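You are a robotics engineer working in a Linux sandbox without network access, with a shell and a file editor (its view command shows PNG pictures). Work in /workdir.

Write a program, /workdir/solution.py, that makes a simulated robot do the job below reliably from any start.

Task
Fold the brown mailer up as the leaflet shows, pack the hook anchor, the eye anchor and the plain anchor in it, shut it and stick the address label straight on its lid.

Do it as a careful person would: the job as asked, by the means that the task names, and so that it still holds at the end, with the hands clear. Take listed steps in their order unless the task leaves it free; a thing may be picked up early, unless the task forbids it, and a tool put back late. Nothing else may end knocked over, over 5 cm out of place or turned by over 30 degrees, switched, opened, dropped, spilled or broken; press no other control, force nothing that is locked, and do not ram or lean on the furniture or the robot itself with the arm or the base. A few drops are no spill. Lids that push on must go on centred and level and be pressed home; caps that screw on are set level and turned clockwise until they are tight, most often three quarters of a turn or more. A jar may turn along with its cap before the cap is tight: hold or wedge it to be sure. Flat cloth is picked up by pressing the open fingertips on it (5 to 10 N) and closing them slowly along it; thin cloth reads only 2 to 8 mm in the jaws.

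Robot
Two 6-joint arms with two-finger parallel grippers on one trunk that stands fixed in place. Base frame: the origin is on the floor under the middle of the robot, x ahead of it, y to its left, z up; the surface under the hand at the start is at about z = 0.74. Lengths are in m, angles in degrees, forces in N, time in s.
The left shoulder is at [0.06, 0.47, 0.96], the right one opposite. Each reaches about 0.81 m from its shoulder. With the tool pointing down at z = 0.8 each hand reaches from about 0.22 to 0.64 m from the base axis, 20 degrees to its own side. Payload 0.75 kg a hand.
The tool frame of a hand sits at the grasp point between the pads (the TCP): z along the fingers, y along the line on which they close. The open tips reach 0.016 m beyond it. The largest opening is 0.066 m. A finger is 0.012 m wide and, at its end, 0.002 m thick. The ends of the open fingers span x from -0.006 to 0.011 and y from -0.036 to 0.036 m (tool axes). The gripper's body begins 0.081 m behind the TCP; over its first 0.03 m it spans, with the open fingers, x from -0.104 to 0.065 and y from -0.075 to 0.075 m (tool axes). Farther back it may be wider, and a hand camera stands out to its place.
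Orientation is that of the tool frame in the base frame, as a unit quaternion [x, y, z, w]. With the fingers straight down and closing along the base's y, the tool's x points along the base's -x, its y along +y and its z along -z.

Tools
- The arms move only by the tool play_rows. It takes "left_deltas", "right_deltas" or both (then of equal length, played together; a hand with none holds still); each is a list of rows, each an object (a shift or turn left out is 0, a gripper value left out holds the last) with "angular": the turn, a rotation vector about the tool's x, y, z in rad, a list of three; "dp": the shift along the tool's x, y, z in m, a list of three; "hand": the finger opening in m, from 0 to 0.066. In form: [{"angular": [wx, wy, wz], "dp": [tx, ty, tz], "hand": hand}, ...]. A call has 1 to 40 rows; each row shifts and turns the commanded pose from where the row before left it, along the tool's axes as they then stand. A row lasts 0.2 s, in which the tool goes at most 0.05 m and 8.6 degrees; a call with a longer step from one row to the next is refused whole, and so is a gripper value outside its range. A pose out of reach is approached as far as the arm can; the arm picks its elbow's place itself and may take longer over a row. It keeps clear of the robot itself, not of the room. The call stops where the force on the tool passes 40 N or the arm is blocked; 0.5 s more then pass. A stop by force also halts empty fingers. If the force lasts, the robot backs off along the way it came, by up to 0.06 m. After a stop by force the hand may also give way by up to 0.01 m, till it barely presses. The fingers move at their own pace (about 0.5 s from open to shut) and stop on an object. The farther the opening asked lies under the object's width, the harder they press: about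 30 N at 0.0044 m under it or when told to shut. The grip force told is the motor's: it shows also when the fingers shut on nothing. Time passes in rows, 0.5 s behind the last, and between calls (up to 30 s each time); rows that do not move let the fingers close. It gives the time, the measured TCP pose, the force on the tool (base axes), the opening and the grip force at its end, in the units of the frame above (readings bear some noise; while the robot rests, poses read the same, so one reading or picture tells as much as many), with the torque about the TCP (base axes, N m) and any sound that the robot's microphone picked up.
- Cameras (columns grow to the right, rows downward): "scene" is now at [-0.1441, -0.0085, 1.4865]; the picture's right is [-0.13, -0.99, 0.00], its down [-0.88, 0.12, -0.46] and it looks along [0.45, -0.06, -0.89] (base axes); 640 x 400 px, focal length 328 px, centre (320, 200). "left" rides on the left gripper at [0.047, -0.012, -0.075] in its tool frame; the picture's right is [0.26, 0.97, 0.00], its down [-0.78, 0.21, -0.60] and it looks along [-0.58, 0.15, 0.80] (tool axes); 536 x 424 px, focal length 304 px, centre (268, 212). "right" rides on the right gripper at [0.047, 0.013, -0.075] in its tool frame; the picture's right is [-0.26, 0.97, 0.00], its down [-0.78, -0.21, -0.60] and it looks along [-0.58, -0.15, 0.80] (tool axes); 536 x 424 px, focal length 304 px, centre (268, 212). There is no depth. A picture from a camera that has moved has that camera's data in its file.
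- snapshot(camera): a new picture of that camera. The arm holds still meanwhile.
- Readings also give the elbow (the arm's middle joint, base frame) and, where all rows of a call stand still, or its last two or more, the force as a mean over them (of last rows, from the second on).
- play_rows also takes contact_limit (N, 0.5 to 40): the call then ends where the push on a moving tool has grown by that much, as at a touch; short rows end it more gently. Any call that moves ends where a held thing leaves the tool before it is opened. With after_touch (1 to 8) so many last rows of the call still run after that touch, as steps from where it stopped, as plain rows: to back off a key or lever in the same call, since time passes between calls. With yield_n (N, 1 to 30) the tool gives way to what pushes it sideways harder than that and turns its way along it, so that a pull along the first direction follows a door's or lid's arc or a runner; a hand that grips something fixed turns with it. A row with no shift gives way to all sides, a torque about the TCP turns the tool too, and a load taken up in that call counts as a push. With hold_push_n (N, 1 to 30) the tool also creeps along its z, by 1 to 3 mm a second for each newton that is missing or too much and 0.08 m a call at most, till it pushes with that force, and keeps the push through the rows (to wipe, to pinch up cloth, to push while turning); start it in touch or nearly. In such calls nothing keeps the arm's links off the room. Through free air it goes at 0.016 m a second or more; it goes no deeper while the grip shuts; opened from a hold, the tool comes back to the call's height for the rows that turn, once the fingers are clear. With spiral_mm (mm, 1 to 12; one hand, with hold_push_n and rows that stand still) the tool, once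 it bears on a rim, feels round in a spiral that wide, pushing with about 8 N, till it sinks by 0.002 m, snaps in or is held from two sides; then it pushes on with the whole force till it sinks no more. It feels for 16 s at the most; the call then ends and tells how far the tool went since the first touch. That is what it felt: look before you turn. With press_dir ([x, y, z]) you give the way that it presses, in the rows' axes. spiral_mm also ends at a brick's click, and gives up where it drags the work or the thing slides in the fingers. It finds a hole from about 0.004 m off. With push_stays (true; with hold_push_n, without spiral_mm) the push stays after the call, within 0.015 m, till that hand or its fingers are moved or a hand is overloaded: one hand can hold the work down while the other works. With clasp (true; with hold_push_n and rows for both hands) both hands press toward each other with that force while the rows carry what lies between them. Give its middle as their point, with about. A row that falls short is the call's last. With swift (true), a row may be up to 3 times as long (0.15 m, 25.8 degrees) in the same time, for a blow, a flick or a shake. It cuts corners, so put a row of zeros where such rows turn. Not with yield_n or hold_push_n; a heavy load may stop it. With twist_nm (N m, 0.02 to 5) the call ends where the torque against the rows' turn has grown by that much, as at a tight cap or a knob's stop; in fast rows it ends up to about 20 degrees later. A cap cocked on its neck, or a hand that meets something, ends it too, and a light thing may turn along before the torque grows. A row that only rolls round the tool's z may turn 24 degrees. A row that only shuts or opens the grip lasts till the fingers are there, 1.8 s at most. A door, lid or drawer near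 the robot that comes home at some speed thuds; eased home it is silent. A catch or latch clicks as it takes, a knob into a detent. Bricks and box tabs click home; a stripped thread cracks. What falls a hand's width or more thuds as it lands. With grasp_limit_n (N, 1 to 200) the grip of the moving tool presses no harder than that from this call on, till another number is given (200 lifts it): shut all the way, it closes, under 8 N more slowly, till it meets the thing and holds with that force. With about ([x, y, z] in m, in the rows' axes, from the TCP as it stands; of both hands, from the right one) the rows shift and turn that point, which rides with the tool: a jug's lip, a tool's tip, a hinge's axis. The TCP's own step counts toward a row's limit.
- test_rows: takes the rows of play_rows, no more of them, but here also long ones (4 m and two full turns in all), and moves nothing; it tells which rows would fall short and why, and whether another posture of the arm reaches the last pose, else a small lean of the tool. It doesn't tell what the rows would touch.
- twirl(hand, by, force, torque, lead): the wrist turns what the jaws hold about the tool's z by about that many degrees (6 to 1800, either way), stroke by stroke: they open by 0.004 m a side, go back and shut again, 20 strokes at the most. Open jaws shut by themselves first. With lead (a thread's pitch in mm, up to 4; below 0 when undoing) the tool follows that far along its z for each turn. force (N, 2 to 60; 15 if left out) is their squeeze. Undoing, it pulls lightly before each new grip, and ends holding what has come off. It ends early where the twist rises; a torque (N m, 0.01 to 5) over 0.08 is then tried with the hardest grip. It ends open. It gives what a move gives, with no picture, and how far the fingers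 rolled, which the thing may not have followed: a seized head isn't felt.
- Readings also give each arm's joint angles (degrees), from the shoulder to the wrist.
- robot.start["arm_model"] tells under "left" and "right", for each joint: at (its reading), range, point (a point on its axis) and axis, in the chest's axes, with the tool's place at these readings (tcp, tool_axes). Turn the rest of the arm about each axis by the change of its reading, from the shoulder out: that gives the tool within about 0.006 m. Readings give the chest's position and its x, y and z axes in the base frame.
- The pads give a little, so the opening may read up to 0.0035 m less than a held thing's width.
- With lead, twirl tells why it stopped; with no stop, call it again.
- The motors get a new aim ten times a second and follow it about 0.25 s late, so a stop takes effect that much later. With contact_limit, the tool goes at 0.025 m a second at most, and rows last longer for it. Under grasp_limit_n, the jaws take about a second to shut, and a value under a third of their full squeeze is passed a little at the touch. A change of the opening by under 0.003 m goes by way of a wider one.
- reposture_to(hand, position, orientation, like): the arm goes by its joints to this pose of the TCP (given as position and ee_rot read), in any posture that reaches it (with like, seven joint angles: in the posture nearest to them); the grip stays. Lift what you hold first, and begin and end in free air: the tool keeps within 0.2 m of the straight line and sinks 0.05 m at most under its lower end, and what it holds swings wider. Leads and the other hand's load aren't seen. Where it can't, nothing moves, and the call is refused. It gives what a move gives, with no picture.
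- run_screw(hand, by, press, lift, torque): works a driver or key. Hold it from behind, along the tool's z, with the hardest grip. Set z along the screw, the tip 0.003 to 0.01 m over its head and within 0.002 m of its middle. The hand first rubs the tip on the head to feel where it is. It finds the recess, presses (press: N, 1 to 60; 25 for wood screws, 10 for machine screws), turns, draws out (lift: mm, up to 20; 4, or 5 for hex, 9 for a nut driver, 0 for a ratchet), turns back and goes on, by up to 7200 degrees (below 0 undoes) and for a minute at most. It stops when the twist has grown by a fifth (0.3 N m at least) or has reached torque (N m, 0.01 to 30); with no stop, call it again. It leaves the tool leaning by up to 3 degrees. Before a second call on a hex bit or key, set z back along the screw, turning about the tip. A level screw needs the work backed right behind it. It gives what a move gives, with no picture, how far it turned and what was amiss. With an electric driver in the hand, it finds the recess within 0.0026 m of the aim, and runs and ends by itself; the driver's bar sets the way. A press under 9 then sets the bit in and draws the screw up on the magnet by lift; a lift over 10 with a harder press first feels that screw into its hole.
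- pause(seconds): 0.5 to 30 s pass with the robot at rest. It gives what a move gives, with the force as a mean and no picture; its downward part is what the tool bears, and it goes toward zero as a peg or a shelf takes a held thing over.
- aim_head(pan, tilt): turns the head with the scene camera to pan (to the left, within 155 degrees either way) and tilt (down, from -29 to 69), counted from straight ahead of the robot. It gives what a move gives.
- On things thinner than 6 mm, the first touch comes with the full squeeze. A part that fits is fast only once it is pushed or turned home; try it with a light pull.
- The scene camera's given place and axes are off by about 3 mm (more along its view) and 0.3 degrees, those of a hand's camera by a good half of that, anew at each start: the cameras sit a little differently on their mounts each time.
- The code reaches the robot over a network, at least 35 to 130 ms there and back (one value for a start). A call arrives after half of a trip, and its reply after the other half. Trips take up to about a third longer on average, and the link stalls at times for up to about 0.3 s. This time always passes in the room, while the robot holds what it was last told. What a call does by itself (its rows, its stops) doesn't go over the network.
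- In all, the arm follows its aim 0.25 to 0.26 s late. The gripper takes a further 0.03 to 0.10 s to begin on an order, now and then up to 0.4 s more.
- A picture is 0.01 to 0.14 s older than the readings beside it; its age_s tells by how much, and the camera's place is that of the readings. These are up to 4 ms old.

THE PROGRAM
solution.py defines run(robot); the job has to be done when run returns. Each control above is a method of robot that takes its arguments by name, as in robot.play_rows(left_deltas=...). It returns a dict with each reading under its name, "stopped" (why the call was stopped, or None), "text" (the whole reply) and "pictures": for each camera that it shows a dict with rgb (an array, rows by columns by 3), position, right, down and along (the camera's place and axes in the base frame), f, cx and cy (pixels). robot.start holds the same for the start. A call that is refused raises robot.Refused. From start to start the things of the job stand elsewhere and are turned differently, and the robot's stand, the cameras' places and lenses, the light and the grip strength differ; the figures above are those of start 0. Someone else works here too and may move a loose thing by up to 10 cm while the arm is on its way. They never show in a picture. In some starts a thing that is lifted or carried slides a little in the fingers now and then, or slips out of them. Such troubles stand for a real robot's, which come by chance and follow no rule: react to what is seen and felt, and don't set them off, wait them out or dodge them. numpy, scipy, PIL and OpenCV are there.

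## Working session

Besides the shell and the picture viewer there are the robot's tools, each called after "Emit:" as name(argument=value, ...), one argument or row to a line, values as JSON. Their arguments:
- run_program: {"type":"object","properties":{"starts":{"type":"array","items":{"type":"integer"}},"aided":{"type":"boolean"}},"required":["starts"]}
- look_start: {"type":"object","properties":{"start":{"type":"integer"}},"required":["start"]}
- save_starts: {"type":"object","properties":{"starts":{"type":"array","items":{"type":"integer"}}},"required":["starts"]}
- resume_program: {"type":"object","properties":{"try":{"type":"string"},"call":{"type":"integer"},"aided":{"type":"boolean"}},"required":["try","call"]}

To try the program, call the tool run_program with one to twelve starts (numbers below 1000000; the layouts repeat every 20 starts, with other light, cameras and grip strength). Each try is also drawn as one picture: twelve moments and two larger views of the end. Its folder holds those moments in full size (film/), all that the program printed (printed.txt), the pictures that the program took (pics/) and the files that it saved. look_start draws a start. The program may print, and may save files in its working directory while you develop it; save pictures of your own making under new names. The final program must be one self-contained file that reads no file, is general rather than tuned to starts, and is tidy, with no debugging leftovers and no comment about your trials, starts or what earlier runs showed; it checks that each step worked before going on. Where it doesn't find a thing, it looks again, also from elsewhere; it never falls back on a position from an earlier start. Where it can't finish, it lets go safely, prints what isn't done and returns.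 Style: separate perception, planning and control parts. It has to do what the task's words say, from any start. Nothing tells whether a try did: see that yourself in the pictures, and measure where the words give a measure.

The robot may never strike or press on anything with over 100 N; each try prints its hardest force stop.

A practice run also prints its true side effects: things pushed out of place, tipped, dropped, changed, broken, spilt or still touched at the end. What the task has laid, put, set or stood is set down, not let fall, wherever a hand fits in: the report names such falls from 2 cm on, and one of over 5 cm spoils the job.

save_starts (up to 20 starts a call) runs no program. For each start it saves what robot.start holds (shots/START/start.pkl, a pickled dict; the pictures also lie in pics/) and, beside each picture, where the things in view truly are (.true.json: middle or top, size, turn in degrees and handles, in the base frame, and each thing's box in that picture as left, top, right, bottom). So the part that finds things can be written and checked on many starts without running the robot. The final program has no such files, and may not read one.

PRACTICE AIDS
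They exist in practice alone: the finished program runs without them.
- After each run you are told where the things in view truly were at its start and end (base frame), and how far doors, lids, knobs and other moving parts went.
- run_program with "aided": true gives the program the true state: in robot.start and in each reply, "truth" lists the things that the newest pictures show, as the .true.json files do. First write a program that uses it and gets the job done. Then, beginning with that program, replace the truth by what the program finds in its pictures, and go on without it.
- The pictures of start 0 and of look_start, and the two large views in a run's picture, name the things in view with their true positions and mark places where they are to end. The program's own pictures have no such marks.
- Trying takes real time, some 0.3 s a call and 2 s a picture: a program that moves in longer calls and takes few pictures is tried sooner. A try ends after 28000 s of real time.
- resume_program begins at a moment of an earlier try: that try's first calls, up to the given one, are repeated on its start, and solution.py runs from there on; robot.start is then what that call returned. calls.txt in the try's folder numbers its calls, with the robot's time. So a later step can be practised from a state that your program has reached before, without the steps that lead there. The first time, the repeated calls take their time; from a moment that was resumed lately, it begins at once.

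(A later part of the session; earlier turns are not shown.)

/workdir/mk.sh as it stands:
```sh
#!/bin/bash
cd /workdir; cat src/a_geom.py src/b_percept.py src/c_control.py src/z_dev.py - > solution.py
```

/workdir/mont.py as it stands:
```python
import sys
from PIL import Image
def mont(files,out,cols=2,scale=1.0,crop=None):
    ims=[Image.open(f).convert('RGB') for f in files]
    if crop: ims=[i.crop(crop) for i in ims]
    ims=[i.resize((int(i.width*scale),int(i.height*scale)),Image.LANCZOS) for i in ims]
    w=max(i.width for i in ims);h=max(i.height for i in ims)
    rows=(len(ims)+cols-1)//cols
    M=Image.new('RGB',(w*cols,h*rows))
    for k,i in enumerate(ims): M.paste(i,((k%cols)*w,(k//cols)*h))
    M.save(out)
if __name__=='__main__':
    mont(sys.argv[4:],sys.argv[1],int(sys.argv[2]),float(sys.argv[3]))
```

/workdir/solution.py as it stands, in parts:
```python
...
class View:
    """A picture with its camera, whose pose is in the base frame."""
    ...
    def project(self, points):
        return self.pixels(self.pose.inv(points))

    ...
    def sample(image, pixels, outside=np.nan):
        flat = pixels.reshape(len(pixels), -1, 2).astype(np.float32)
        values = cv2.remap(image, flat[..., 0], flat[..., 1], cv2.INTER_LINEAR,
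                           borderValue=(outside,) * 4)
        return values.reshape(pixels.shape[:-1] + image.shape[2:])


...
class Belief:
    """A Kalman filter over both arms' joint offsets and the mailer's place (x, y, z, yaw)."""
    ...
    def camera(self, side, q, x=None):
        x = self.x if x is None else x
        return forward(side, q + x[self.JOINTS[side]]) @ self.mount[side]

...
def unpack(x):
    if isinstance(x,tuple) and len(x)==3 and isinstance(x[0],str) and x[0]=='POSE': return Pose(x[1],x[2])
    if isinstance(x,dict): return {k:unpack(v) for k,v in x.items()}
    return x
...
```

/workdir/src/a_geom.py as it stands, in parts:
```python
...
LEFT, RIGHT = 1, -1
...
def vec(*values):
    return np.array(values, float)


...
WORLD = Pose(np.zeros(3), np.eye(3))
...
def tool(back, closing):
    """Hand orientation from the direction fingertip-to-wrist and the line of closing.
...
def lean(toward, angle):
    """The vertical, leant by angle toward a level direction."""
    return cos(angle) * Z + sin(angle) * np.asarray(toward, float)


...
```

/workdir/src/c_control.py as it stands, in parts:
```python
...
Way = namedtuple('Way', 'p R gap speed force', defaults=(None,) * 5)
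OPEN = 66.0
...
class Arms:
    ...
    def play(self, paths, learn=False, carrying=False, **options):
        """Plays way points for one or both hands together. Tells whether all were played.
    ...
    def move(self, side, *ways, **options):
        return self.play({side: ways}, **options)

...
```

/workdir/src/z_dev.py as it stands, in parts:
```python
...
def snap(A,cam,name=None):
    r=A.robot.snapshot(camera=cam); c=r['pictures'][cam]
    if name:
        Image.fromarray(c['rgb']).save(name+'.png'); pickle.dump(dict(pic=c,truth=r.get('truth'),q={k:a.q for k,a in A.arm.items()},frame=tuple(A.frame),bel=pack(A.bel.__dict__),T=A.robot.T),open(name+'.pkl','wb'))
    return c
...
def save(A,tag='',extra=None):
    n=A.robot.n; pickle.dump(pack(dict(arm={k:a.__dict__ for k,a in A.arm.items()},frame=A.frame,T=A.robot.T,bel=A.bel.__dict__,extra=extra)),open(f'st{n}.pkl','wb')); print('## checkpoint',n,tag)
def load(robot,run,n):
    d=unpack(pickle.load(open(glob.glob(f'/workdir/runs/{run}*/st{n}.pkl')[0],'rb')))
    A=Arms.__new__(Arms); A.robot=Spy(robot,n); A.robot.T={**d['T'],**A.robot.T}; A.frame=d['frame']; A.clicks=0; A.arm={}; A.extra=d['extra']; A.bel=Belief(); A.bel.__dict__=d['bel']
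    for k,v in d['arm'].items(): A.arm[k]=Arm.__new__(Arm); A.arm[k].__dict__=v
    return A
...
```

Emit:
resume_program(
  try="042_start18",
  call=136,
  aided=true,
)

```text
start 18: the program ran to its end; ended at 428 s after 52 calls; force stops 0; side effects: none; picture: runs/043_start18/film.png
truly, at the start (base frame, m): brown mailer middle [0.323, -0.007, 0.741], turned -89.0 degrees; hook anchor middle [0.396, -0.319, 0.755], turned -90.0 degrees; brown mailer inside top [0.327, -0.006, 0.743], turned -89.0 degrees; eye anchor middle [0.461, -0.319, 0.755], turned -90.0 degrees; plain anchor middle [0.527, -0.3, 0.756], turned -90.0 degrees; address label middle [0.493, 0.302, 0.815], turned -59.0 degrees; brown mailer left outer wall middle [0.321, 0.121, 0.741], turned to -0.0 degrees (shut 90.0, open 0.0); brown mailer left wall top middle [0.321, 0.153, 0.741], turned to 0.0 degrees (shut 90.0, open 0.0); brown mailer left back ear middle [0.406, 0.114, 0.741], turned to 0.0 degrees (shut 90.0, open 0.0); brown mailer left inner wall middle [0.321, 0.185, 0.741], turned to 0.0 degrees (shut 90.0, open 0.0); brown mailer left front ear middle [0.237, 0.112, 0.741], turned to -0.0 degrees (shut 90.0, open 0.0); brown mailer back wall middle [0.408, -0.006, 0.741], turned to -0.0 degrees (shut 90.0, open 0.0); brown mailer front wall middle [0.237, -0.007, 0.741], turned to 0.0 degrees (shut 90.0, open 0.0); brown mailer left lid wing middle [0.492, 0.104, 0.741], turned to 0.0 degrees (shut 90.0, open 0.0); brown mailer lid middle [0.492, -0.005, 0.741], turned to -0.0 degrees (shut 90.0, open 0.0); brown mailer right inner wall middle [0.325, -0.198, 0.741], turned to 0.0 degrees (shut 90.0, open 0.0)
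truly, at the end (base frame, m): brown mailer middle [0.344, -0.088, 0.741], turned -94.0 degrees; hook anchor middle [0.396, -0.319, 0.755], turned -90.0 degrees; brown mailer inside top [0.348, -0.088, 0.743], turned -94.0 degrees; eye anchor middle [0.461, -0.319, 0.755], turned -90.0 degrees; plain anchor middle [0.527, -0.3, 0.756], turned -90.0 degrees; brown mailer left wall top middle [0.351, 0.007, 0.8], turned to 84.1 degrees (shut 90.0, open 0.0); brown mailer left inner wall middle [0.351, 0.004, 0.772], turned to 95.1 degrees (shut 90.0, open 0.0); brown mailer left outer wall middle [0.351, 0.011, 0.771], turned to 89.5 degrees (shut 90.0, open 0.0); brown mailer left front ear middle [0.318, 0.01, 0.771], turned to 89.5 degrees (shut 90.0, open 0.0); brown mailer left back ear middle [0.385, 0.005, 0.772], turned to 89.4 degrees (shut 90.0, open 0.0); brown mailer right wall top middle [0.336, -0.183, 0.8], turned to 78.9 degrees (shut 90.0, open 0.0); brown mailer lid middle [0.412, -0.093, 0.854], turned to 0.1 degrees (shut 90.0, open 0.0); brown mailer right inner wall middle [0.337, -0.179, 0.772], turned to 100.2 degrees (shut 90.0, open 0.0); brown mailer right outer wall middle [0.336, -0.186, 0.771], turned to 89.6 degrees (shut 90.0, open 0.0); brown mailer front wall middle [0.286, -0.083, 0.77], turned to 86.4 degrees (shut 90.0, open 0.0); brown mailer tuck flap middle [0.421, -0.093, 0.934], turned to -0.0 degrees (shut 90.0, open 0.0)
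truly, parts that move: brown mailer left outer wall turns from 90 (shut) to 0 (open) degrees: -0 at the start, -0.2 to 90.4 on the way, 89.5 at the end; brown mailer left wall top turns from 90 (shut) to 0 (open) degrees: 0 at the start, -0.1 to 84.2 on the way, 84.1 at the end; brown mailer left back ear turns from 90 (shut) to 0 (open) degrees: 0 at the start, -7.7 to 146.9 on the way, 89.4 at the end; brown mailer left inner wall turns from 90 (shut) to 0 (open) degrees: 0 at the start, 0 to 107.2 on the way, 95.1 at the end; brown mailer left front ear turns from 90 (shut) to 0 (open) degrees: -0 at the start, -13.1 to 145.7 on the way, 89.5 at the end; brown mailer back wall turns from 90 (shut) to 0 (open) degrees: -0 at the start, -0 to 84.8 on the way, 83.8 at the end; brown mailer front wall turns from 90 (shut) to 0 (open) degrees: 0 at the start, 0 to 86.8 on the way, 86.4 at the end; brown mailer left lid wing turns from 90 (shut) to 0 (open) degrees: 0 at the start, -2.8 to 0 on the way, -2.8 at the end
e=90 lbe=88 rbe=90 Ro=90 Rt=79 Li~13 Ri=100 lw~-3 box(0,2,1 y-0 t0)
164 free l(-20,159,52) e(1,2,-4) F(5,-5,-7) w0.2 | F=87 B=83 lfe=87 rfe=90 lbe~88 rbe=90 Ro=90 Rt=79 Li=13 Ri=100 lw~-3 box(0,2,1 y-0 t0)
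## checkpoint 164 ears
167 look l 0.66 95 tipshift [-1.4 -1.8  0.3] box-true [-0.1 -0.9  0.4] -0.0
168 low l(-5,199,22) e(3,-1,0) F(-7,3,4) w65.8 | F=87 B=83 lfe=87 rfe=90 lbe~88 rbe=90 Ro=90 Rt=79 Li=13 Ri=100 lw~-3 box(0,1,1 y0 t0)
169 in l(-9,177,45) e(-1,2,-1) F(0,1,-7) w65.9 | F=87 B=83 lfe=87 rfe=90 lbe~88 rbe=90 Lo=8 Ro=90 Lt=4 Rt=79 Li=18 Ri=100 lw~-3 box(0,1,1 y0 t0)
170 45 l(-9,150,90) e(-1,3,-3) F(1,0,-6) w65.9 | F=87 B=83 lfe~87 rfe=90 lbe~88 rbe=90 Lo=28 Ro=90 Lt=8 Rt=79 Li=25 Ri=100 lw=-3 box(0,1,1 y0 t0)
171 75 l(-7,103,118) e(1,4,-3) F(-5,8,0) w65.9 | F=87 B=83 lfe=87 rfe=90 lbe~88 rbe=90 Lo~28 Ro=90 Lt=9 Rt=79 Li=25 Ri=100 lw=-3 box(0,1,1 y0 t0)
172 90 l(-7,77,123) e(1,5,-3) F(-7,10,1) w65.9 | F=87 B=83 lfe=87 rfe=90 lbe~88 rbe=90 Lo~28 Ro=90 Lt=8 Rt=79 Li=25 Ri=100 lw=-3 box(0,1,1 y0 t0)
174 free l(-9,176,105) e(-1,4,-3) F(8,-7,-5) w65.8 | F=87 B=83 lfe~87 rfe=90 lbe~88 rbe=90 Lo=39 Ro=90 Rt=79 Li=15 Ri=100 lw=-3 box(0,1,1 y0 t0)
## checkpoint 174 scooped
178 look l 0.70 62 tipshift [-0.   0.7  0.2] box-true [ 1.  -2.2  0.4] 0.3
  !! 180 stopped in row 40 (left hand): the held thing left the tool; the commanded pose is now the measured one []
181 in l(-12,94,25) e(-4,-1,-5) F(3,-7,-5) w12.3 | F=87 B=84 lfe=90 rfe~90 lbe=90 rbe=90 Lo=90 Ro=90 Lt=70 Rt=79 Li=107 Ri=100 lw~-3 box(-2,3,1 y1 t0)
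     tab [89.7, 69.7, 107.0] [88.6  3.4]
  !! 182  ['heard: click, click']
182 -7 l(-9,96,26) e(-1,1,-4) F(-8,14,6) w8.8 | F=86 B=84 lfe=90 rfe~90 lbe=90 rbe=90 Lo=90 Ro=90 Lt=80 Rt=79 Li=100 Ri=100 lw~-3 box(-2,4,1 y1 t0)
     tab [90.4, 79.9, 100.5] [92.1  2. ]
184 over l(-11,92,66) e(-3,1,-2) F(-8,13,1) w3.1 | F=86 B=84 lfe=90 rfe~90 lbe=90 rbe=90 Lo=90 Ro=90 Lt=79 Rt=79 Li=100 Ri=100 lw~-3 box(-2,4,1 y1 t0)
     tab [89.6, 78.9, 100.2] [90.8  2.2]
185 top l(-9,91,61) e(-1,-0,0) F(-6,9,23) w3.1 | F=86 B=84 lfe=90 rfe~90 lbe=90 rbe=90 Lo=90 Ro=90 Lt=84 Rt=79 Li=95 Ri=100 lw~-3 box(-2,4,1 y1 t0)
     tab [90.4, 84.2, 95.1] [90.9  1.5]
186 off l(-8,96,65) e(0,3,-7) F(10,-15,-4) w3.1 | F=86 B=84 lfe=90 rfe~90 lbe=89 rbe=90 Lo=90 Ro=90 Lt=84 Rt=79 Li=95 Ri=100 lw~-3 box(-2,4,1 y1 t0)
     tab [89.5, 84.1, 95.1] [90.8  1.7]
188  | F=86 B~84 lfe=90 rfe~90 lbe=89 rbe~90 Lo=90 Ro=90 Lt=84 Rt=79 Li=95 Ri=100 lw=-3 box(-1,5,1 y1 t0)
## checkpoint 188 rolled
```

```bash
cd /workdir; head -20 runs/043_start18/printed.txt | cut -c1-200
```

```text
139 carry r(-4,-209,30) e(-1,-1,-2) F(5,6,-4) w8.5 | F=87 B=85 lfe=-13 rfe=90 lbe~-8 rbe=90 Lo~2 Ro=90 Rt=80 Ri=101 box(2,-111,1 y-1 t0)
140 up r(-8,-98,84) e(0,-3,-1) F(-1,1,-6) w26.6 | F=87 B=85 lfe=-13 rfe=90 lbe~-8 rbe=90 Lo~2 Ro=90 Rt=79 Ri=100 box(-4,2,1 y-1 t0)
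142 look r 0.50 115 tipshift [6.2 1.9 0.2] box-true [-1.4 -3.7  0.3] 0.3
144 hold r(-6,-33,3) e(2,-3,-2) F(4,5,11) w0.1 | F=87 B=85 lfe=-13 rfe=90 lbe~-8 rbe=90 Lo~2 Ro=90 Rt=79 Ri=100 box(1,4,1 y-0 t0)
## checkpoint 144 right done
146 look l 0.63 88 tipshift [-2.8 -1.7 -0.5] box-true [-0.6 -2.7  0.3] -0.4
147 over l(-4,188,9) e(2,-0,-0) F(-6,8,4) w66.1 | F=87 B=85 lfe=-13 rfe~90 lbe=-8 rbe=90 Ro=90 Rt=79 Ri=100 box(1,3,1 y0 t0)
149 nip tips [ -7.6 156.3   4. ] [ -8.5 204.4  38.1] w 59.0 F [-7. 19. 24.]
149  | F=87 B=85 lfe=-13 rfe~90 lbe=-8 rbe=90 Ro=90 Lt=8 Rt=79 Li=34 Ri=100 box(1,2,1 y0 t0)
150 free l(-7,188,80) e(-1,3,-3) F(7,-13,-4) w66.1 | F=87 B=85 lfe=-13 rfe~90 lbe~-8 rbe=90 Ro=90 Rt=79 Li=13 Ri=100 box(1,2,1 y0 t0)
153 look l 0.63 86 tipshift [-14.1   6.5  -0.9] box-true [-0.8 -1.9  0.2] 0.0
155 ear l(29,61,15) e(-2,3,-1) F(-5,8,7) w0.0 | F=87 B=83 lfe~-13 rfe=90 lbe=144 rbe=90 Ro=90 Rt=79 Li~13 Ri=100 lw~-3 box(1,2,1 y-0 t0)
157 free l(21,161,54) e(-1,3,-2) F(6,-6,-7) w0.0 | F=87 B=83 lfe~-13 rfe=90 lbe~147 rbe=90 Ro=90 Rt=79 Li=13 Ri=100 lw~-3 box(1,2,1 y-0 t0)
160 look l 0.62 51 tipshift [0.6 1.7 0.1] box-true [-0.5 -3.5  0.4] 0.3
162 ear l(-25,64,15) e(5,4,-1) F(-7,9,4) w0.2 | F=87 B=83 lfe=144 rfe=90 lbe=88 rbe=90 Ro=90 Rt=79 Li~13 Ri=100 lw~-3 box(0,2,1 y-0 t0)
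164 free l(-20,159,52) e(1,2,-4) F(5,-5,-7) w0.2 | F=87 B=83 lfe=87 rfe=90 lbe~88 rbe=90 Ro=90 Rt=79 Li=13 Ri=100 lw~-3 box(0,2,1 y-0 t0)
## checkpoint 164 ears
167 look l 0.66 95 tipshift [-1.4 -1.8  0.3] box-true [-0.1 -0.9  0.4] -0.0
168 low l(-5,199,22) e(3,-1,0) F(-7,3,4) w65.8 | F=87 B=83 lfe=87 rfe=90 lbe~88 rbe=90 Ro=90 Rt=79 Li=13 Ri=100 lw~-3 box(0,1,1 y0 t0)
169 in l(-9,177,45) e(-1,2,-1) F(0,1,-7) w65.9 | F=87 B=83 lfe=87 rfe=90 lbe~88 rbe=90 Lo=8 Ro=90 Lt=4 Rt=79 Li=18 Ri=100 lw~-3 box(0,1,1 y0 t0)
```

```bash
cd /workdir; python3 - <<'E'
from PIL import Image
import glob
im=Image.open('runs/043_start18/rolled.png').crop((160,0,520,260)).resize((1080,780),Image.LANCZOS); im.save('v/a.png')
print(glob.glob('runs/005*/*.png'), glob.glob('v/*'))
E
cat shots/18/pics/000_scene.true.json | python3 -c "
import json,sys
d=json.load(sys.stdin)
for t in (d if isinstance(d,list) else d.get('things',d)):
    if 'mailer ' not in t['name'] or 'inside' in t['name']: print(t)
"
```

```text
['runs/005_start18/c13.png', 'runs/005_start18/s0.png', 'runs/005_start18/c8.png', 'runs/005_start18/c0.png', 'runs/005_start18/c10.png', 'runs/005_start18/c4.png', 'runs/005_start18/c2.png', 'runs/005_start18/c9.png', 'runs/005_start18/c12.png', 'runs/005_start18/c14.png', 'runs/005_start18/c6.png', 'runs/005_start18/c7.png', 'runs/005_start18/c1.png', 'runs/005_start18/c3.png', 'runs/005_start18/c5.png', 'runs/005_start18/c11.png', 'runs/005_start18/c15.png', 'runs/005_start18/film.png'] ['v/leaf2.png', 'v/g90.png', 'v/a.png', 'v/leaf1.png', 'v/g0.png', 'v/g45c.png', 'v/g90c.png', 'v/leaf4.png', 'v/leaf3.png', 'v/gm90.png', 'v/b.png']
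{'name': 'brown mailer', 'centre': [0.323, -0.007, 0.741], 'size': [0.196, 0.113, 0.003], 'yaw': -89.0, 'tilt': 0, 'foot_top_z': [0.74, 0.743], 'box': [315, 242, 378, 281]}
{'name': 'hook anchor', 'centre': [0.396, -0.319, 0.755], 'size': [0.116, 0.038, 0.021], 'yaw': -90.0, 'tilt': 8, 'foot_top_z': [0.736, 0.773], 'box': [426, 247, 461, 260]}
{'name': 'brown mailer inside', 'top': [0.327, -0.006, 0.743], 'size': [0.152, 0.086], 'yaw': -89.0}
{'name': 'eye anchor', 'centre': [0.461, -0.319, 0.755], 'size': [0.116, 0.04, 0.021], 'yaw': -90.0, 'tilt': 8, 'foot_top_z': [0.736, 0.773], 'box': [424, 231, 457, 243]}
{'name': 'plain anchor', 'centre': [0.527, -0.3, 0.756], 'size': [0.08, 0.02, 0.021], 'yaw': -90.0, 'tilt': 5, 'foot_top_z': [0.745, 0.767], 'box': [421, 217, 445, 224]}
{'name': 'address label', 'centre': [0.493, 0.302, 0.815], 'size': [0.055, 0.08, 0.0], 'yaw': -59.0, 'tilt': 0, 'foot_top_z': [0.815, 0.816], 'box': [258, 188, 278, 207]}
```

View /workdir/v/a.png

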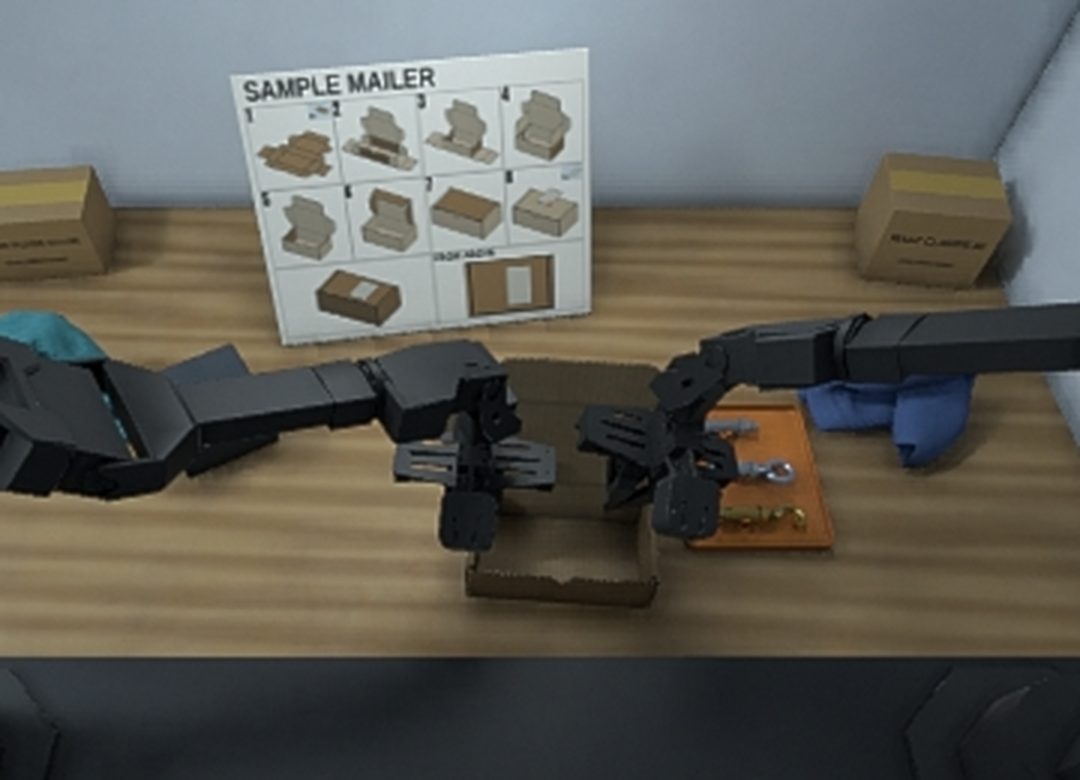

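```bash
cd /workdir; python3 mont.py v/a.png 4 0.75 $(for i in $(seq 0 15); do echo runs/005_start18/c$i.png; done); ls runs/005_start18
```

```text
c0.pkl
c0.png
c1.pkl
c1.png
c10.pkl
c10.png
c11.pkl
c11.png
c12.pkl
c12.png
c13.pkl
c13.png
c14.pkl
c14.png
c15.pkl
c15.png
c2.pkl
c2.png
c3.pkl
c3.png
c4.pkl
c4.png
c5.pkl
c5.png
c6.pkl
c6.png
c7.pkl
c7.png
c8.pkl
c8.png
c9.pkl
c9.png
calls.txt
film
film.png
pics
printed.txt
s0.pkl
s0.png
solution.py
```

View /workdir/v/a.png

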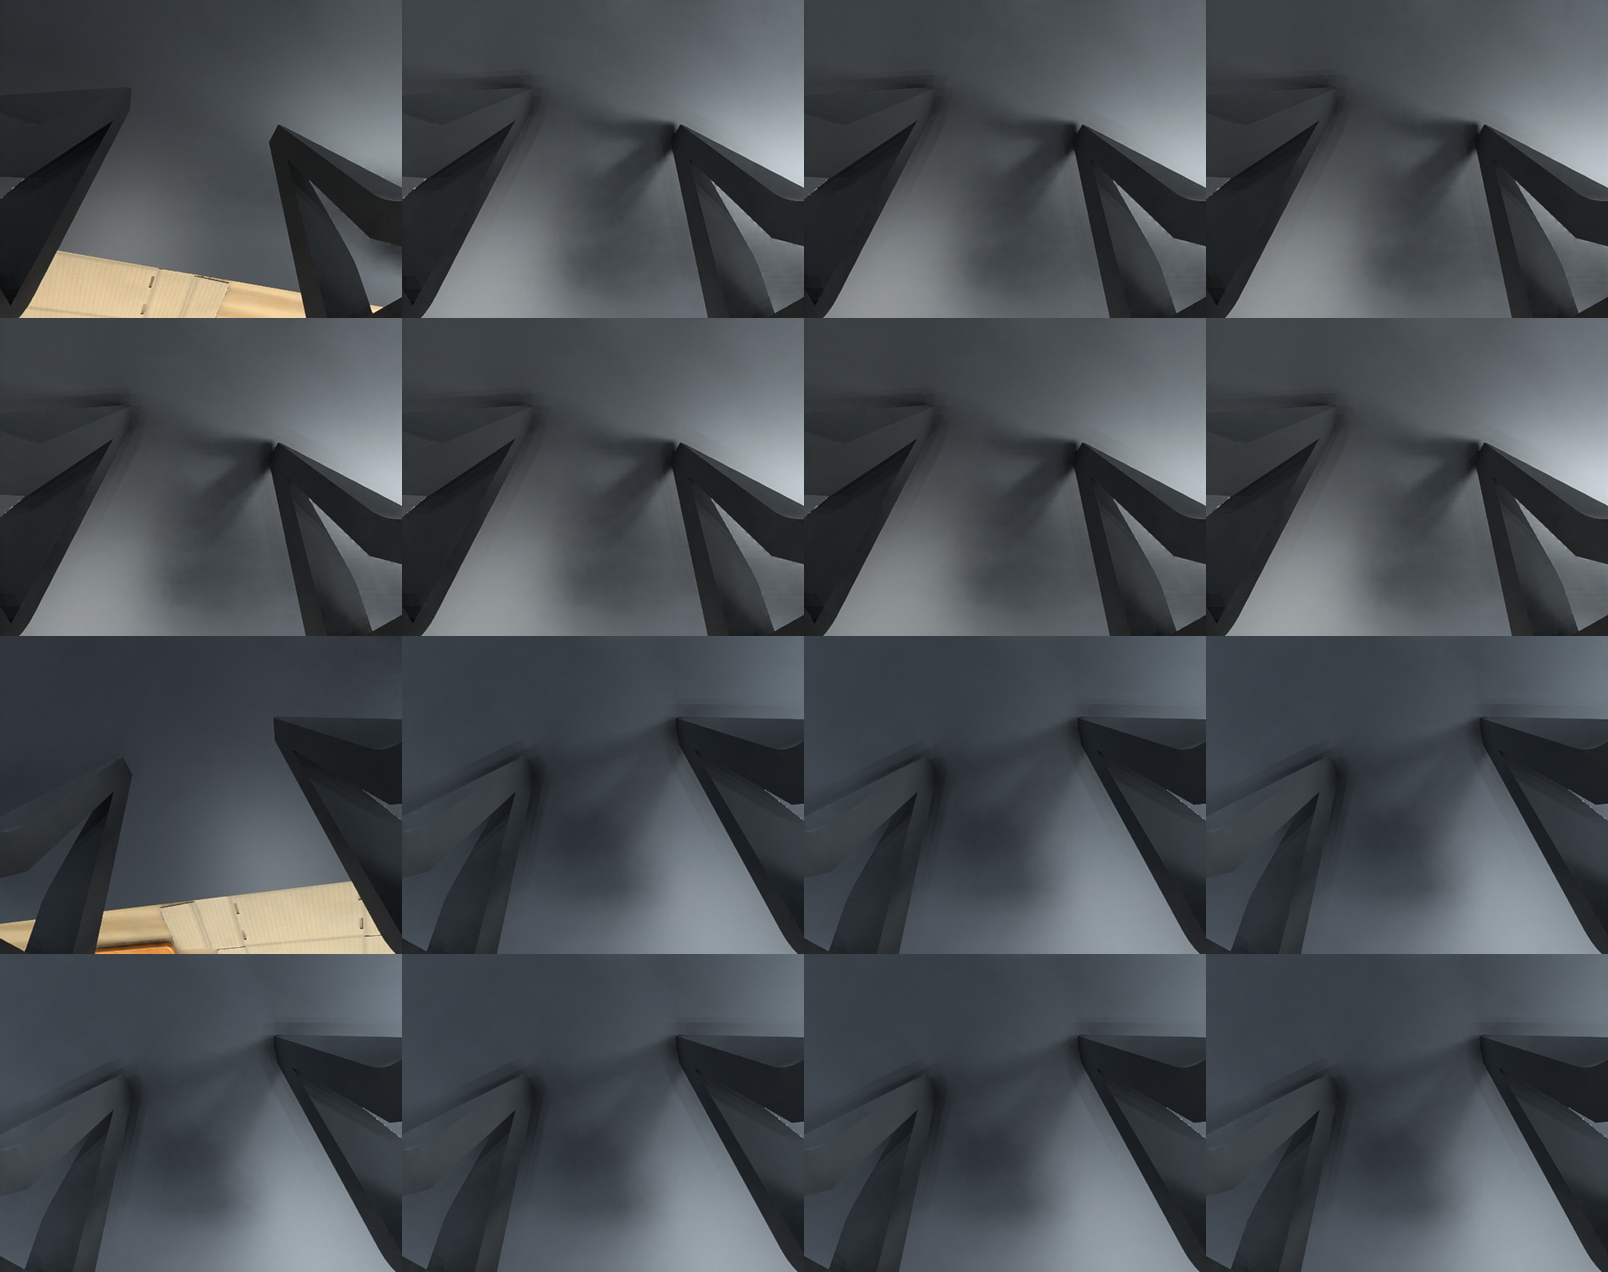

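View /workdir/v/leaf2.png

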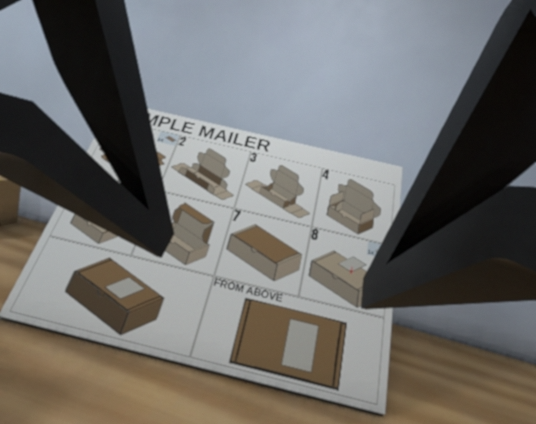

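```bash
cd /workdir; ./mk.sh <<'E'
def run(robot):
    A=load(robot,'043',188)
    A.move(LEFT,Way(vec(-8,100,130)))
    A.move(RIGHT,Way(vec(-20,-100,130),tool(Z,-V),OPEN))
    A.frame=WORLD
    A.play({RIGHT:[Way(vec(430,-300,880),tool(Z,-U),OPEN)],LEFT:[Way(vec(400,200,900),tool(Z,U),OPEN)]},learn=True)
    snap(A,'right','a0'); snap(A,'left','l0'); snap(A,'scene','s0')
    A.play({RIGHT:[Way(vec(396,-310,810))],LEFT:[Way(vec(450,280,880))]},learn=True)
    snap(A,'right','a1'); snap(A,'left','l1')
    A.play({RIGHT:[Way(vec(470,-310,810))],LEFT:[Way(vec(380,240,830),tool(lean(-U,50),V))]},learn=True)
    snap(A,'right','a2'); snap(A,'left','l2')
    A.play({RIGHT:[Way(vec(430,-330,900))],LEFT:[Way(vec(400,150,810),tool(lean(-U,30),U))]},learn=True)
    snap(A,'right','a3'); snap(A,'left','l3')
    for k,t in A.robot.T.items():
        if 'mailer' not in k: print(t)
E
python3 dev/dry.py | grep -v 'tab \[' | tail -12
```

```text
{'name': 'hook anchor', 'centre': [0.396, -0.319, 0.755], 'size': [0.116, 0.038, 0.021], 'yaw': -90.0, 'tilt': 8, 'foot_top_z': [0.736, 0.773]}
{'name': 'eye anchor', 'centre': [0.461, -0.319, 0.755], 'size': [0.116, 0.04, 0.021], 'yaw': -90.0, 'tilt': 8, 'foot_top_z': [0.736, 0.773]}
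{'name': 'plain anchor', 'centre': [0.527, -0.3, 0.756], 'size': [0.08, 0.02, 0.021], 'yaw': -90.0, 'tilt': 5, 'foot_top_z': [0.745, 0.767]}
{'name': 'address label', 'centre': [0.493, 0.302, 0.815], 'size': [0.055, 0.08, 0.0], 'yaw': -59.0, 'tilt': 0, 'foot_top_z': [0.815, 0.816]}
feeder -1 run:1074 send:676 rows:670 [384. 222. 826.] 
time 15
```

Emit:
resume_program(
  try="043_start18",
  call=188,
  aided=true,
)

```text
start 18: the program ran to its end; ended at 445 s after 15 calls; force stops 1, the hardest at 41 N; side effects: none; picture: runs/044_start18/film.png
truly, at the start (base frame, m): brown mailer middle [0.323, -0.007, 0.741], turned -89.0 degrees; hook anchor middle [0.396, -0.319, 0.755], turned -90.0 degrees; brown mailer inside top [0.327, -0.006, 0.743], turned -89.0 degrees; eye anchor middle [0.461, -0.319, 0.755], turned -90.0 degrees; plain anchor middle [0.527, -0.3, 0.756], turned -90.0 degrees; address label middle [0.493, 0.302, 0.815], turned -59.0 degrees; brown mailer left outer wall middle [0.321, 0.121, 0.741], turned to -0.0 degrees (shut 90.0, open 0.0); brown mailer left wall top middle [0.321, 0.153, 0.741], turned to 0.0 degrees (shut 90.0, open 0.0); brown mailer left back ear middle [0.406, 0.114, 0.741], turned to 0.0 degrees (shut 90.0, open 0.0); brown mailer left inner wall middle [0.321, 0.185, 0.741], turned to 0.0 degrees (shut 90.0, open 0.0); brown mailer left front ear middle [0.237, 0.112, 0.741], turned to -0.0 degrees (shut 90.0, open 0.0); brown mailer back wall middle [0.408, -0.006, 0.741], turned to -0.0 degrees (shut 90.0, open 0.0); brown mailer front wall middle [0.237, -0.007, 0.741], turned to 0.0 degrees (shut 90.0, open 0.0); brown mailer left lid wing middle [0.492, 0.104, 0.741], turned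 to 0.0 degrees (shut 90.0, open 0.0); brown mailer lid middle [0.492, -0.005, 0.741], turned to -0.0 degrees (shut 90.0, open 0.0); brown mailer right inner wall middle [0.325, -0.198, 0.741], turned to 0.0 degrees (shut 90.0, open 0.0)
truly, at the end (base frame, m): brown mailer middle [0.349, -0.087, 0.741], turned -96.0 degrees; hook anchor middle [0.396, -0.319, 0.755], turned -90.0 degrees; brown mailer inside top [0.353, -0.087, 0.743], turned -96.0 degrees; eye anchor middle [0.461, -0.319, 0.755], turned -90.0 degrees; plain anchor middle [0.527, -0.3, 0.756], turned -90.0 degrees; address label middle [0.493, 0.302, 0.815], turned -59.0 degrees; brown mailer left wall top middle [0.363, 0.047, 0.79], turned to 43.1 degrees (shut 90.0, open 0.0); brown mailer left inner wall middle [0.36, 0.022, 0.806], turned to 60.3 degrees (shut 90.0, open 0.0); brown mailer left lid wing middle [0.43, 0.014, 0.855], turned to -5.1 degrees (shut 90.0, open 0.0); brown mailer left outer wall middle [0.361, 0.03, 0.764], turned to 50.8 degrees (shut 90.0, open 0.0); brown mailer left back ear middle [0.393, 0.006, 0.772], turned to 85.5 degrees (shut 90.0, open 0.0); brown mailer left front ear middle [0.325, 0.012, 0.771], turned to 87.9 degrees (shut 90.0, open 0.0); brown mailer right lid wing middle [0.406, -0.201, 0.855], turned to 1.2 degrees (shut 90.0, open 0.0); orange sample tray middle [0.46, -0.315, 0.748], turned -90.0 degrees; brown mailer lid middle [0.417, -0.093, 0.854], turned to 0.1 degrees (shut 90.0, open 0.0); brown mailer right wall top middle [0.339, -0.181, 0.8], turned to 78.9 degrees (shut 90.0, open 0.0)
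truly, parts that move: brown mailer left outer wall turns from 90 (shut) to 0 (open) degrees: -0 at the start, -0.2 to 89.9 on the way, 50.8 at the end; brown mailer left wall top turns from 90 (shut) to 0 (open) degrees: 0 at the start, -0.1 to 69.9 on the way, 43.1 at the end; brown mailer left back ear turns from 90 (shut) to 0 (open) degrees: 0 at the start, 0 to 85.5 on the way, 85.5 at the end; brown mailer left inner wall turns from 90 (shut) to 0 (open) degrees: 0 at the start, 0 to 110.2 on the way, 60.3 at the end; brown mailer left front ear turns from 90 (shut) to 0 (open) degrees: -0 at the start, -13.1 to 147.4 on the way, 87.9 at the end; brown mailer back wall turns from 90 (shut) to 0 (open) degrees: -0 at the start, -0 to 84.8 on the way, 84 at the end; brown mailer front wall turns from 90 (shut) to 0 (open) degrees: 0 at the start, 0 to 86.7 on the way, 86.3 at the end; brown mailer left lid wing turns from 90 (shut) to 0 (open) degrees: 0 at the start, -5.1 to 0 on the way, -5.1 at the end
{'name': 'hook anchor', 'centre': [0.396, -0.319, 0.755], 'size': [0.116, 0.038, 0.021], 'yaw': -90.0, 'tilt': 8, 'foot_top_z': [0.736, 0.773]}
{'name': 'eye anchor', 'centre': [0.461, -0.319, 0.755], 'size': [0.116, 0.04, 0.021], 'yaw': -90.0, 'tilt': 8, 'foot_top_z': [0.736, 0.773]}
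{'name': 'plain anchor', 'centre': [0.527, -0.3, 0.756], 'size': [0.08, 0.02, 0.021], 'yaw': -90.0, 'tilt': 5, 'foot_top_z': [0.745, 0.767]}
{'name': 'address label', 'centre': [0.493, 0.302, 0.815], 'size': [0.055, 0.08, 0.0], 'yaw': -59.0, 'tilt': 0, 'foot_top_z': [0.815, 0.816]}
{'name': 'orange sample tray', 'centre': [0.46, -0.315, 0.748], 'size': [0.17, 0.215, 0.016], 'yaw': -90.0, 'tilt': 0, 'foot_top_z': [0.74, 0.756]}
{'name': 'label feeder', 'centre': [0.53, 0.324, 0.777], 'size': [0.12, 0.118, 0.075], 'yaw': -59.0, 'tilt': 0, 'foot_top_z': [0.74, 0.815]}
```

```bash
cd /workdir; python3 mont.py v/a.png 3 1 runs/044_start18/{a0,a1,a2,a3,l0,l1,l2,l3,s0}.png
```

```text
(no output)
```

View /workdir/v/a.png

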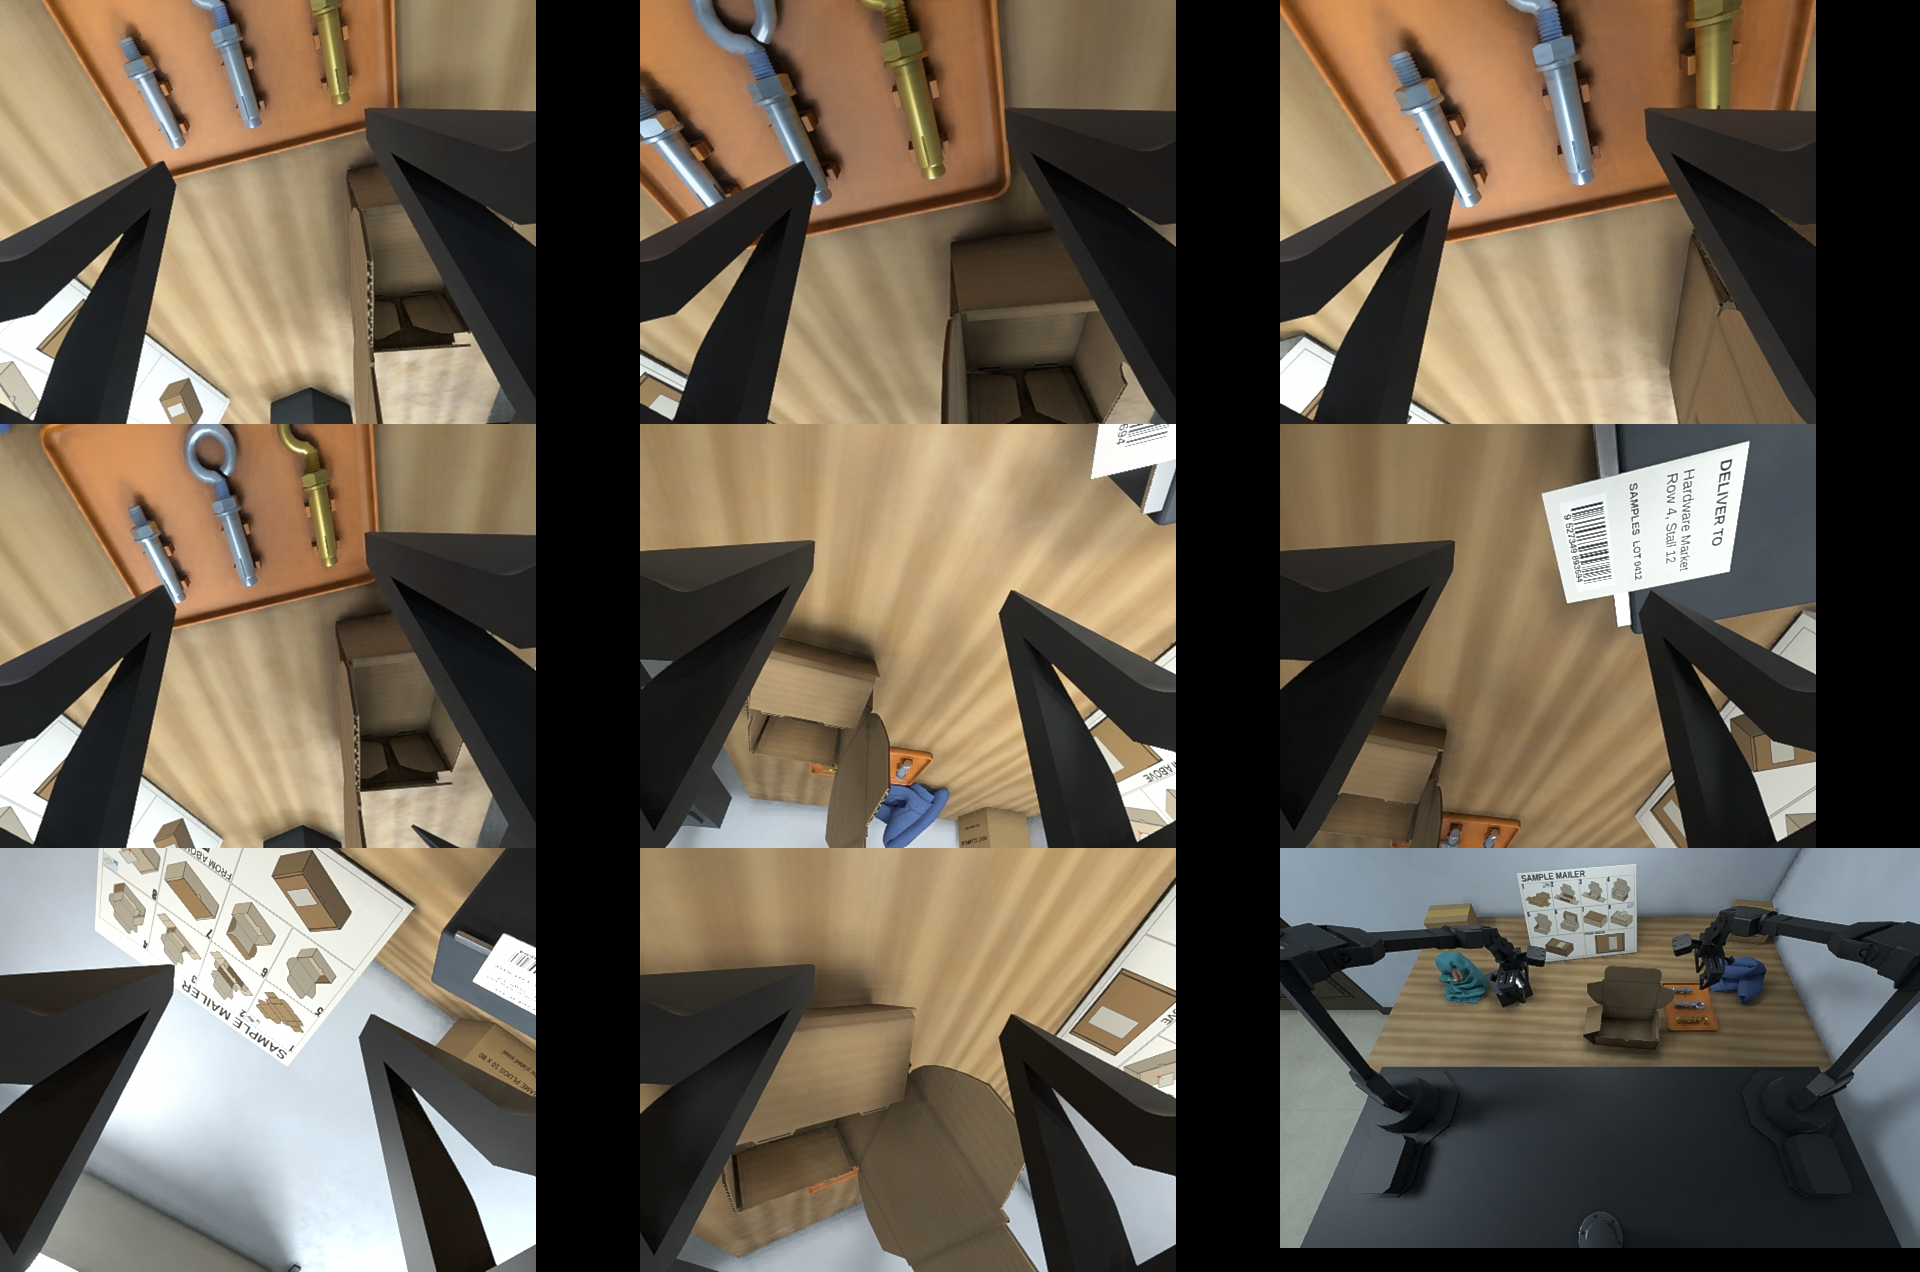

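```bash
cd /workdir; grep '!!' runs/044_start18/printed.txt; paste <(cut -c1-70 runs/043_start18/calls.txt) <(cut -c1-70 runs/044_start18/calls.txt) | sed -n '118,128p;172,196p'
```

```text
118 251.3 s play_rows	118 251.3 s play_rows
119 255.1 s reposture_to	119 255.1 s reposture_to
120 256.2 s play_rows	120 256.2 s play_rows
121 256.4 s snapshot	121 256.4 s snapshot
122 258.6 s play_rows	122 258.6 s play_rows
123 264.9 s play_rows	123 264.9 s play_rows
124 268.2 s play_rows	124 268.2 s play_rows
125 269.6 s play_rows	125 269.6 s play_rows
126 271.1 s play_rows	126 271.1 s play_rows
127 272.6 s play_rows	127 272.6 s play_rows
128 273.8 s play_rows	128 273.8 s play_rows
172 389.6 s play_rows	172 388.9 s play_rows
173 394.2 s pause	173 393.5 s pause
174 396.5 s play_rows	174 395.7 s play_rows
175 397.6 s play_rows	175 396.8 s play_rows
176 401.4 s reposture_to	176 400.6 s reposture_to
177 402.4 s play_rows	177 401.6 s play_rows
178 402.6 s snapshot	178 401.8 s snapshot
179 404.9 s play_rows	179 404.1 s play_rows
180 414.1 s play_rows	180 413.4 s play_rows
181 415.4 s play_rows	181 414.6 s play_rows
182 418.1 s play_rows	182 415.6 s play_rows
183 419.6 s play_rows	183 417.6 s play_rows
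184 421.6 s play_rows	184 419.4 s play_rows
185 423.9 s play_rows	185 421.7 s play_rows
186 425.8 s play_rows	186 423.6 s play_rows
187 428.2 s play_rows	187 426.1 s play_rows
188 428.4 s snapshot	188 426.2 s snapshot
	189 427.3 s play_rows
	190 428.8 s play_rows
	191 432.5 s play_rows
	192 432.6 s snapshot
	193 433.0 s snapshot
	194 433.3 s snapshot
	195 434.8 s play_rows
	196 434.9 s snapshot
```

```bash
cd /workdir; cat > dev/rect.py <<'E'
import sys; sys.path.insert(0,'/workdir')
from solution import *
def getview(f,side):
    d=pickle.load(open(f'runs/{f}.pkl','rb')); B=Belief(); B.__dict__=unpack(d['bel']); v=View(d['pic'])
    if side: v.pose=B.camera(side,d['q'][side])
    return v,d
def rect(v,x0,x1,y0,y1,z,s=5):
    xx,yy=np.meshgrid(np.arange(x1,x0,-1/s),np.arange(y1,y0,-1/s),indexing='ij')
    im=View.sample(v.rgb,v.project(np.stack([xx,yy,0*xx+z],-1)),0).astype(np.uint8).copy()
    for x in range(x0+20,x1,20): im[(x1-x)*s,::6]=(255,0,0)
    for y in range(y0+20,y1,20): im[::6,(y1-y)*s]=(0,0,255)
    return im
if __name__=='__main__':
    a=rect(getview('044_start18/a3',-1)[0],360,560,-400,-240,756); b=rect(getview('044_start18/l1',1)[0],400,600,240,400,815)
    Image.fromarray(np.hstack([a,b])).save('v/a.png')
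E
python3 dev/rect.py; python3 - <<'E'
from PIL import Image
ims=[Image.open(f'/workdir/shots/{i}/pics/000_scene.png').crop((120,60,560,330)) for i in range(20)]
W=Image.new('RGB',(440*4,270*5))
for i,m in enumerate(ims): W.paste(m,(440*(i%4),270*(i//4)))
W.save('/workdir/v/b.png')
E
```

```text
(no output)
```

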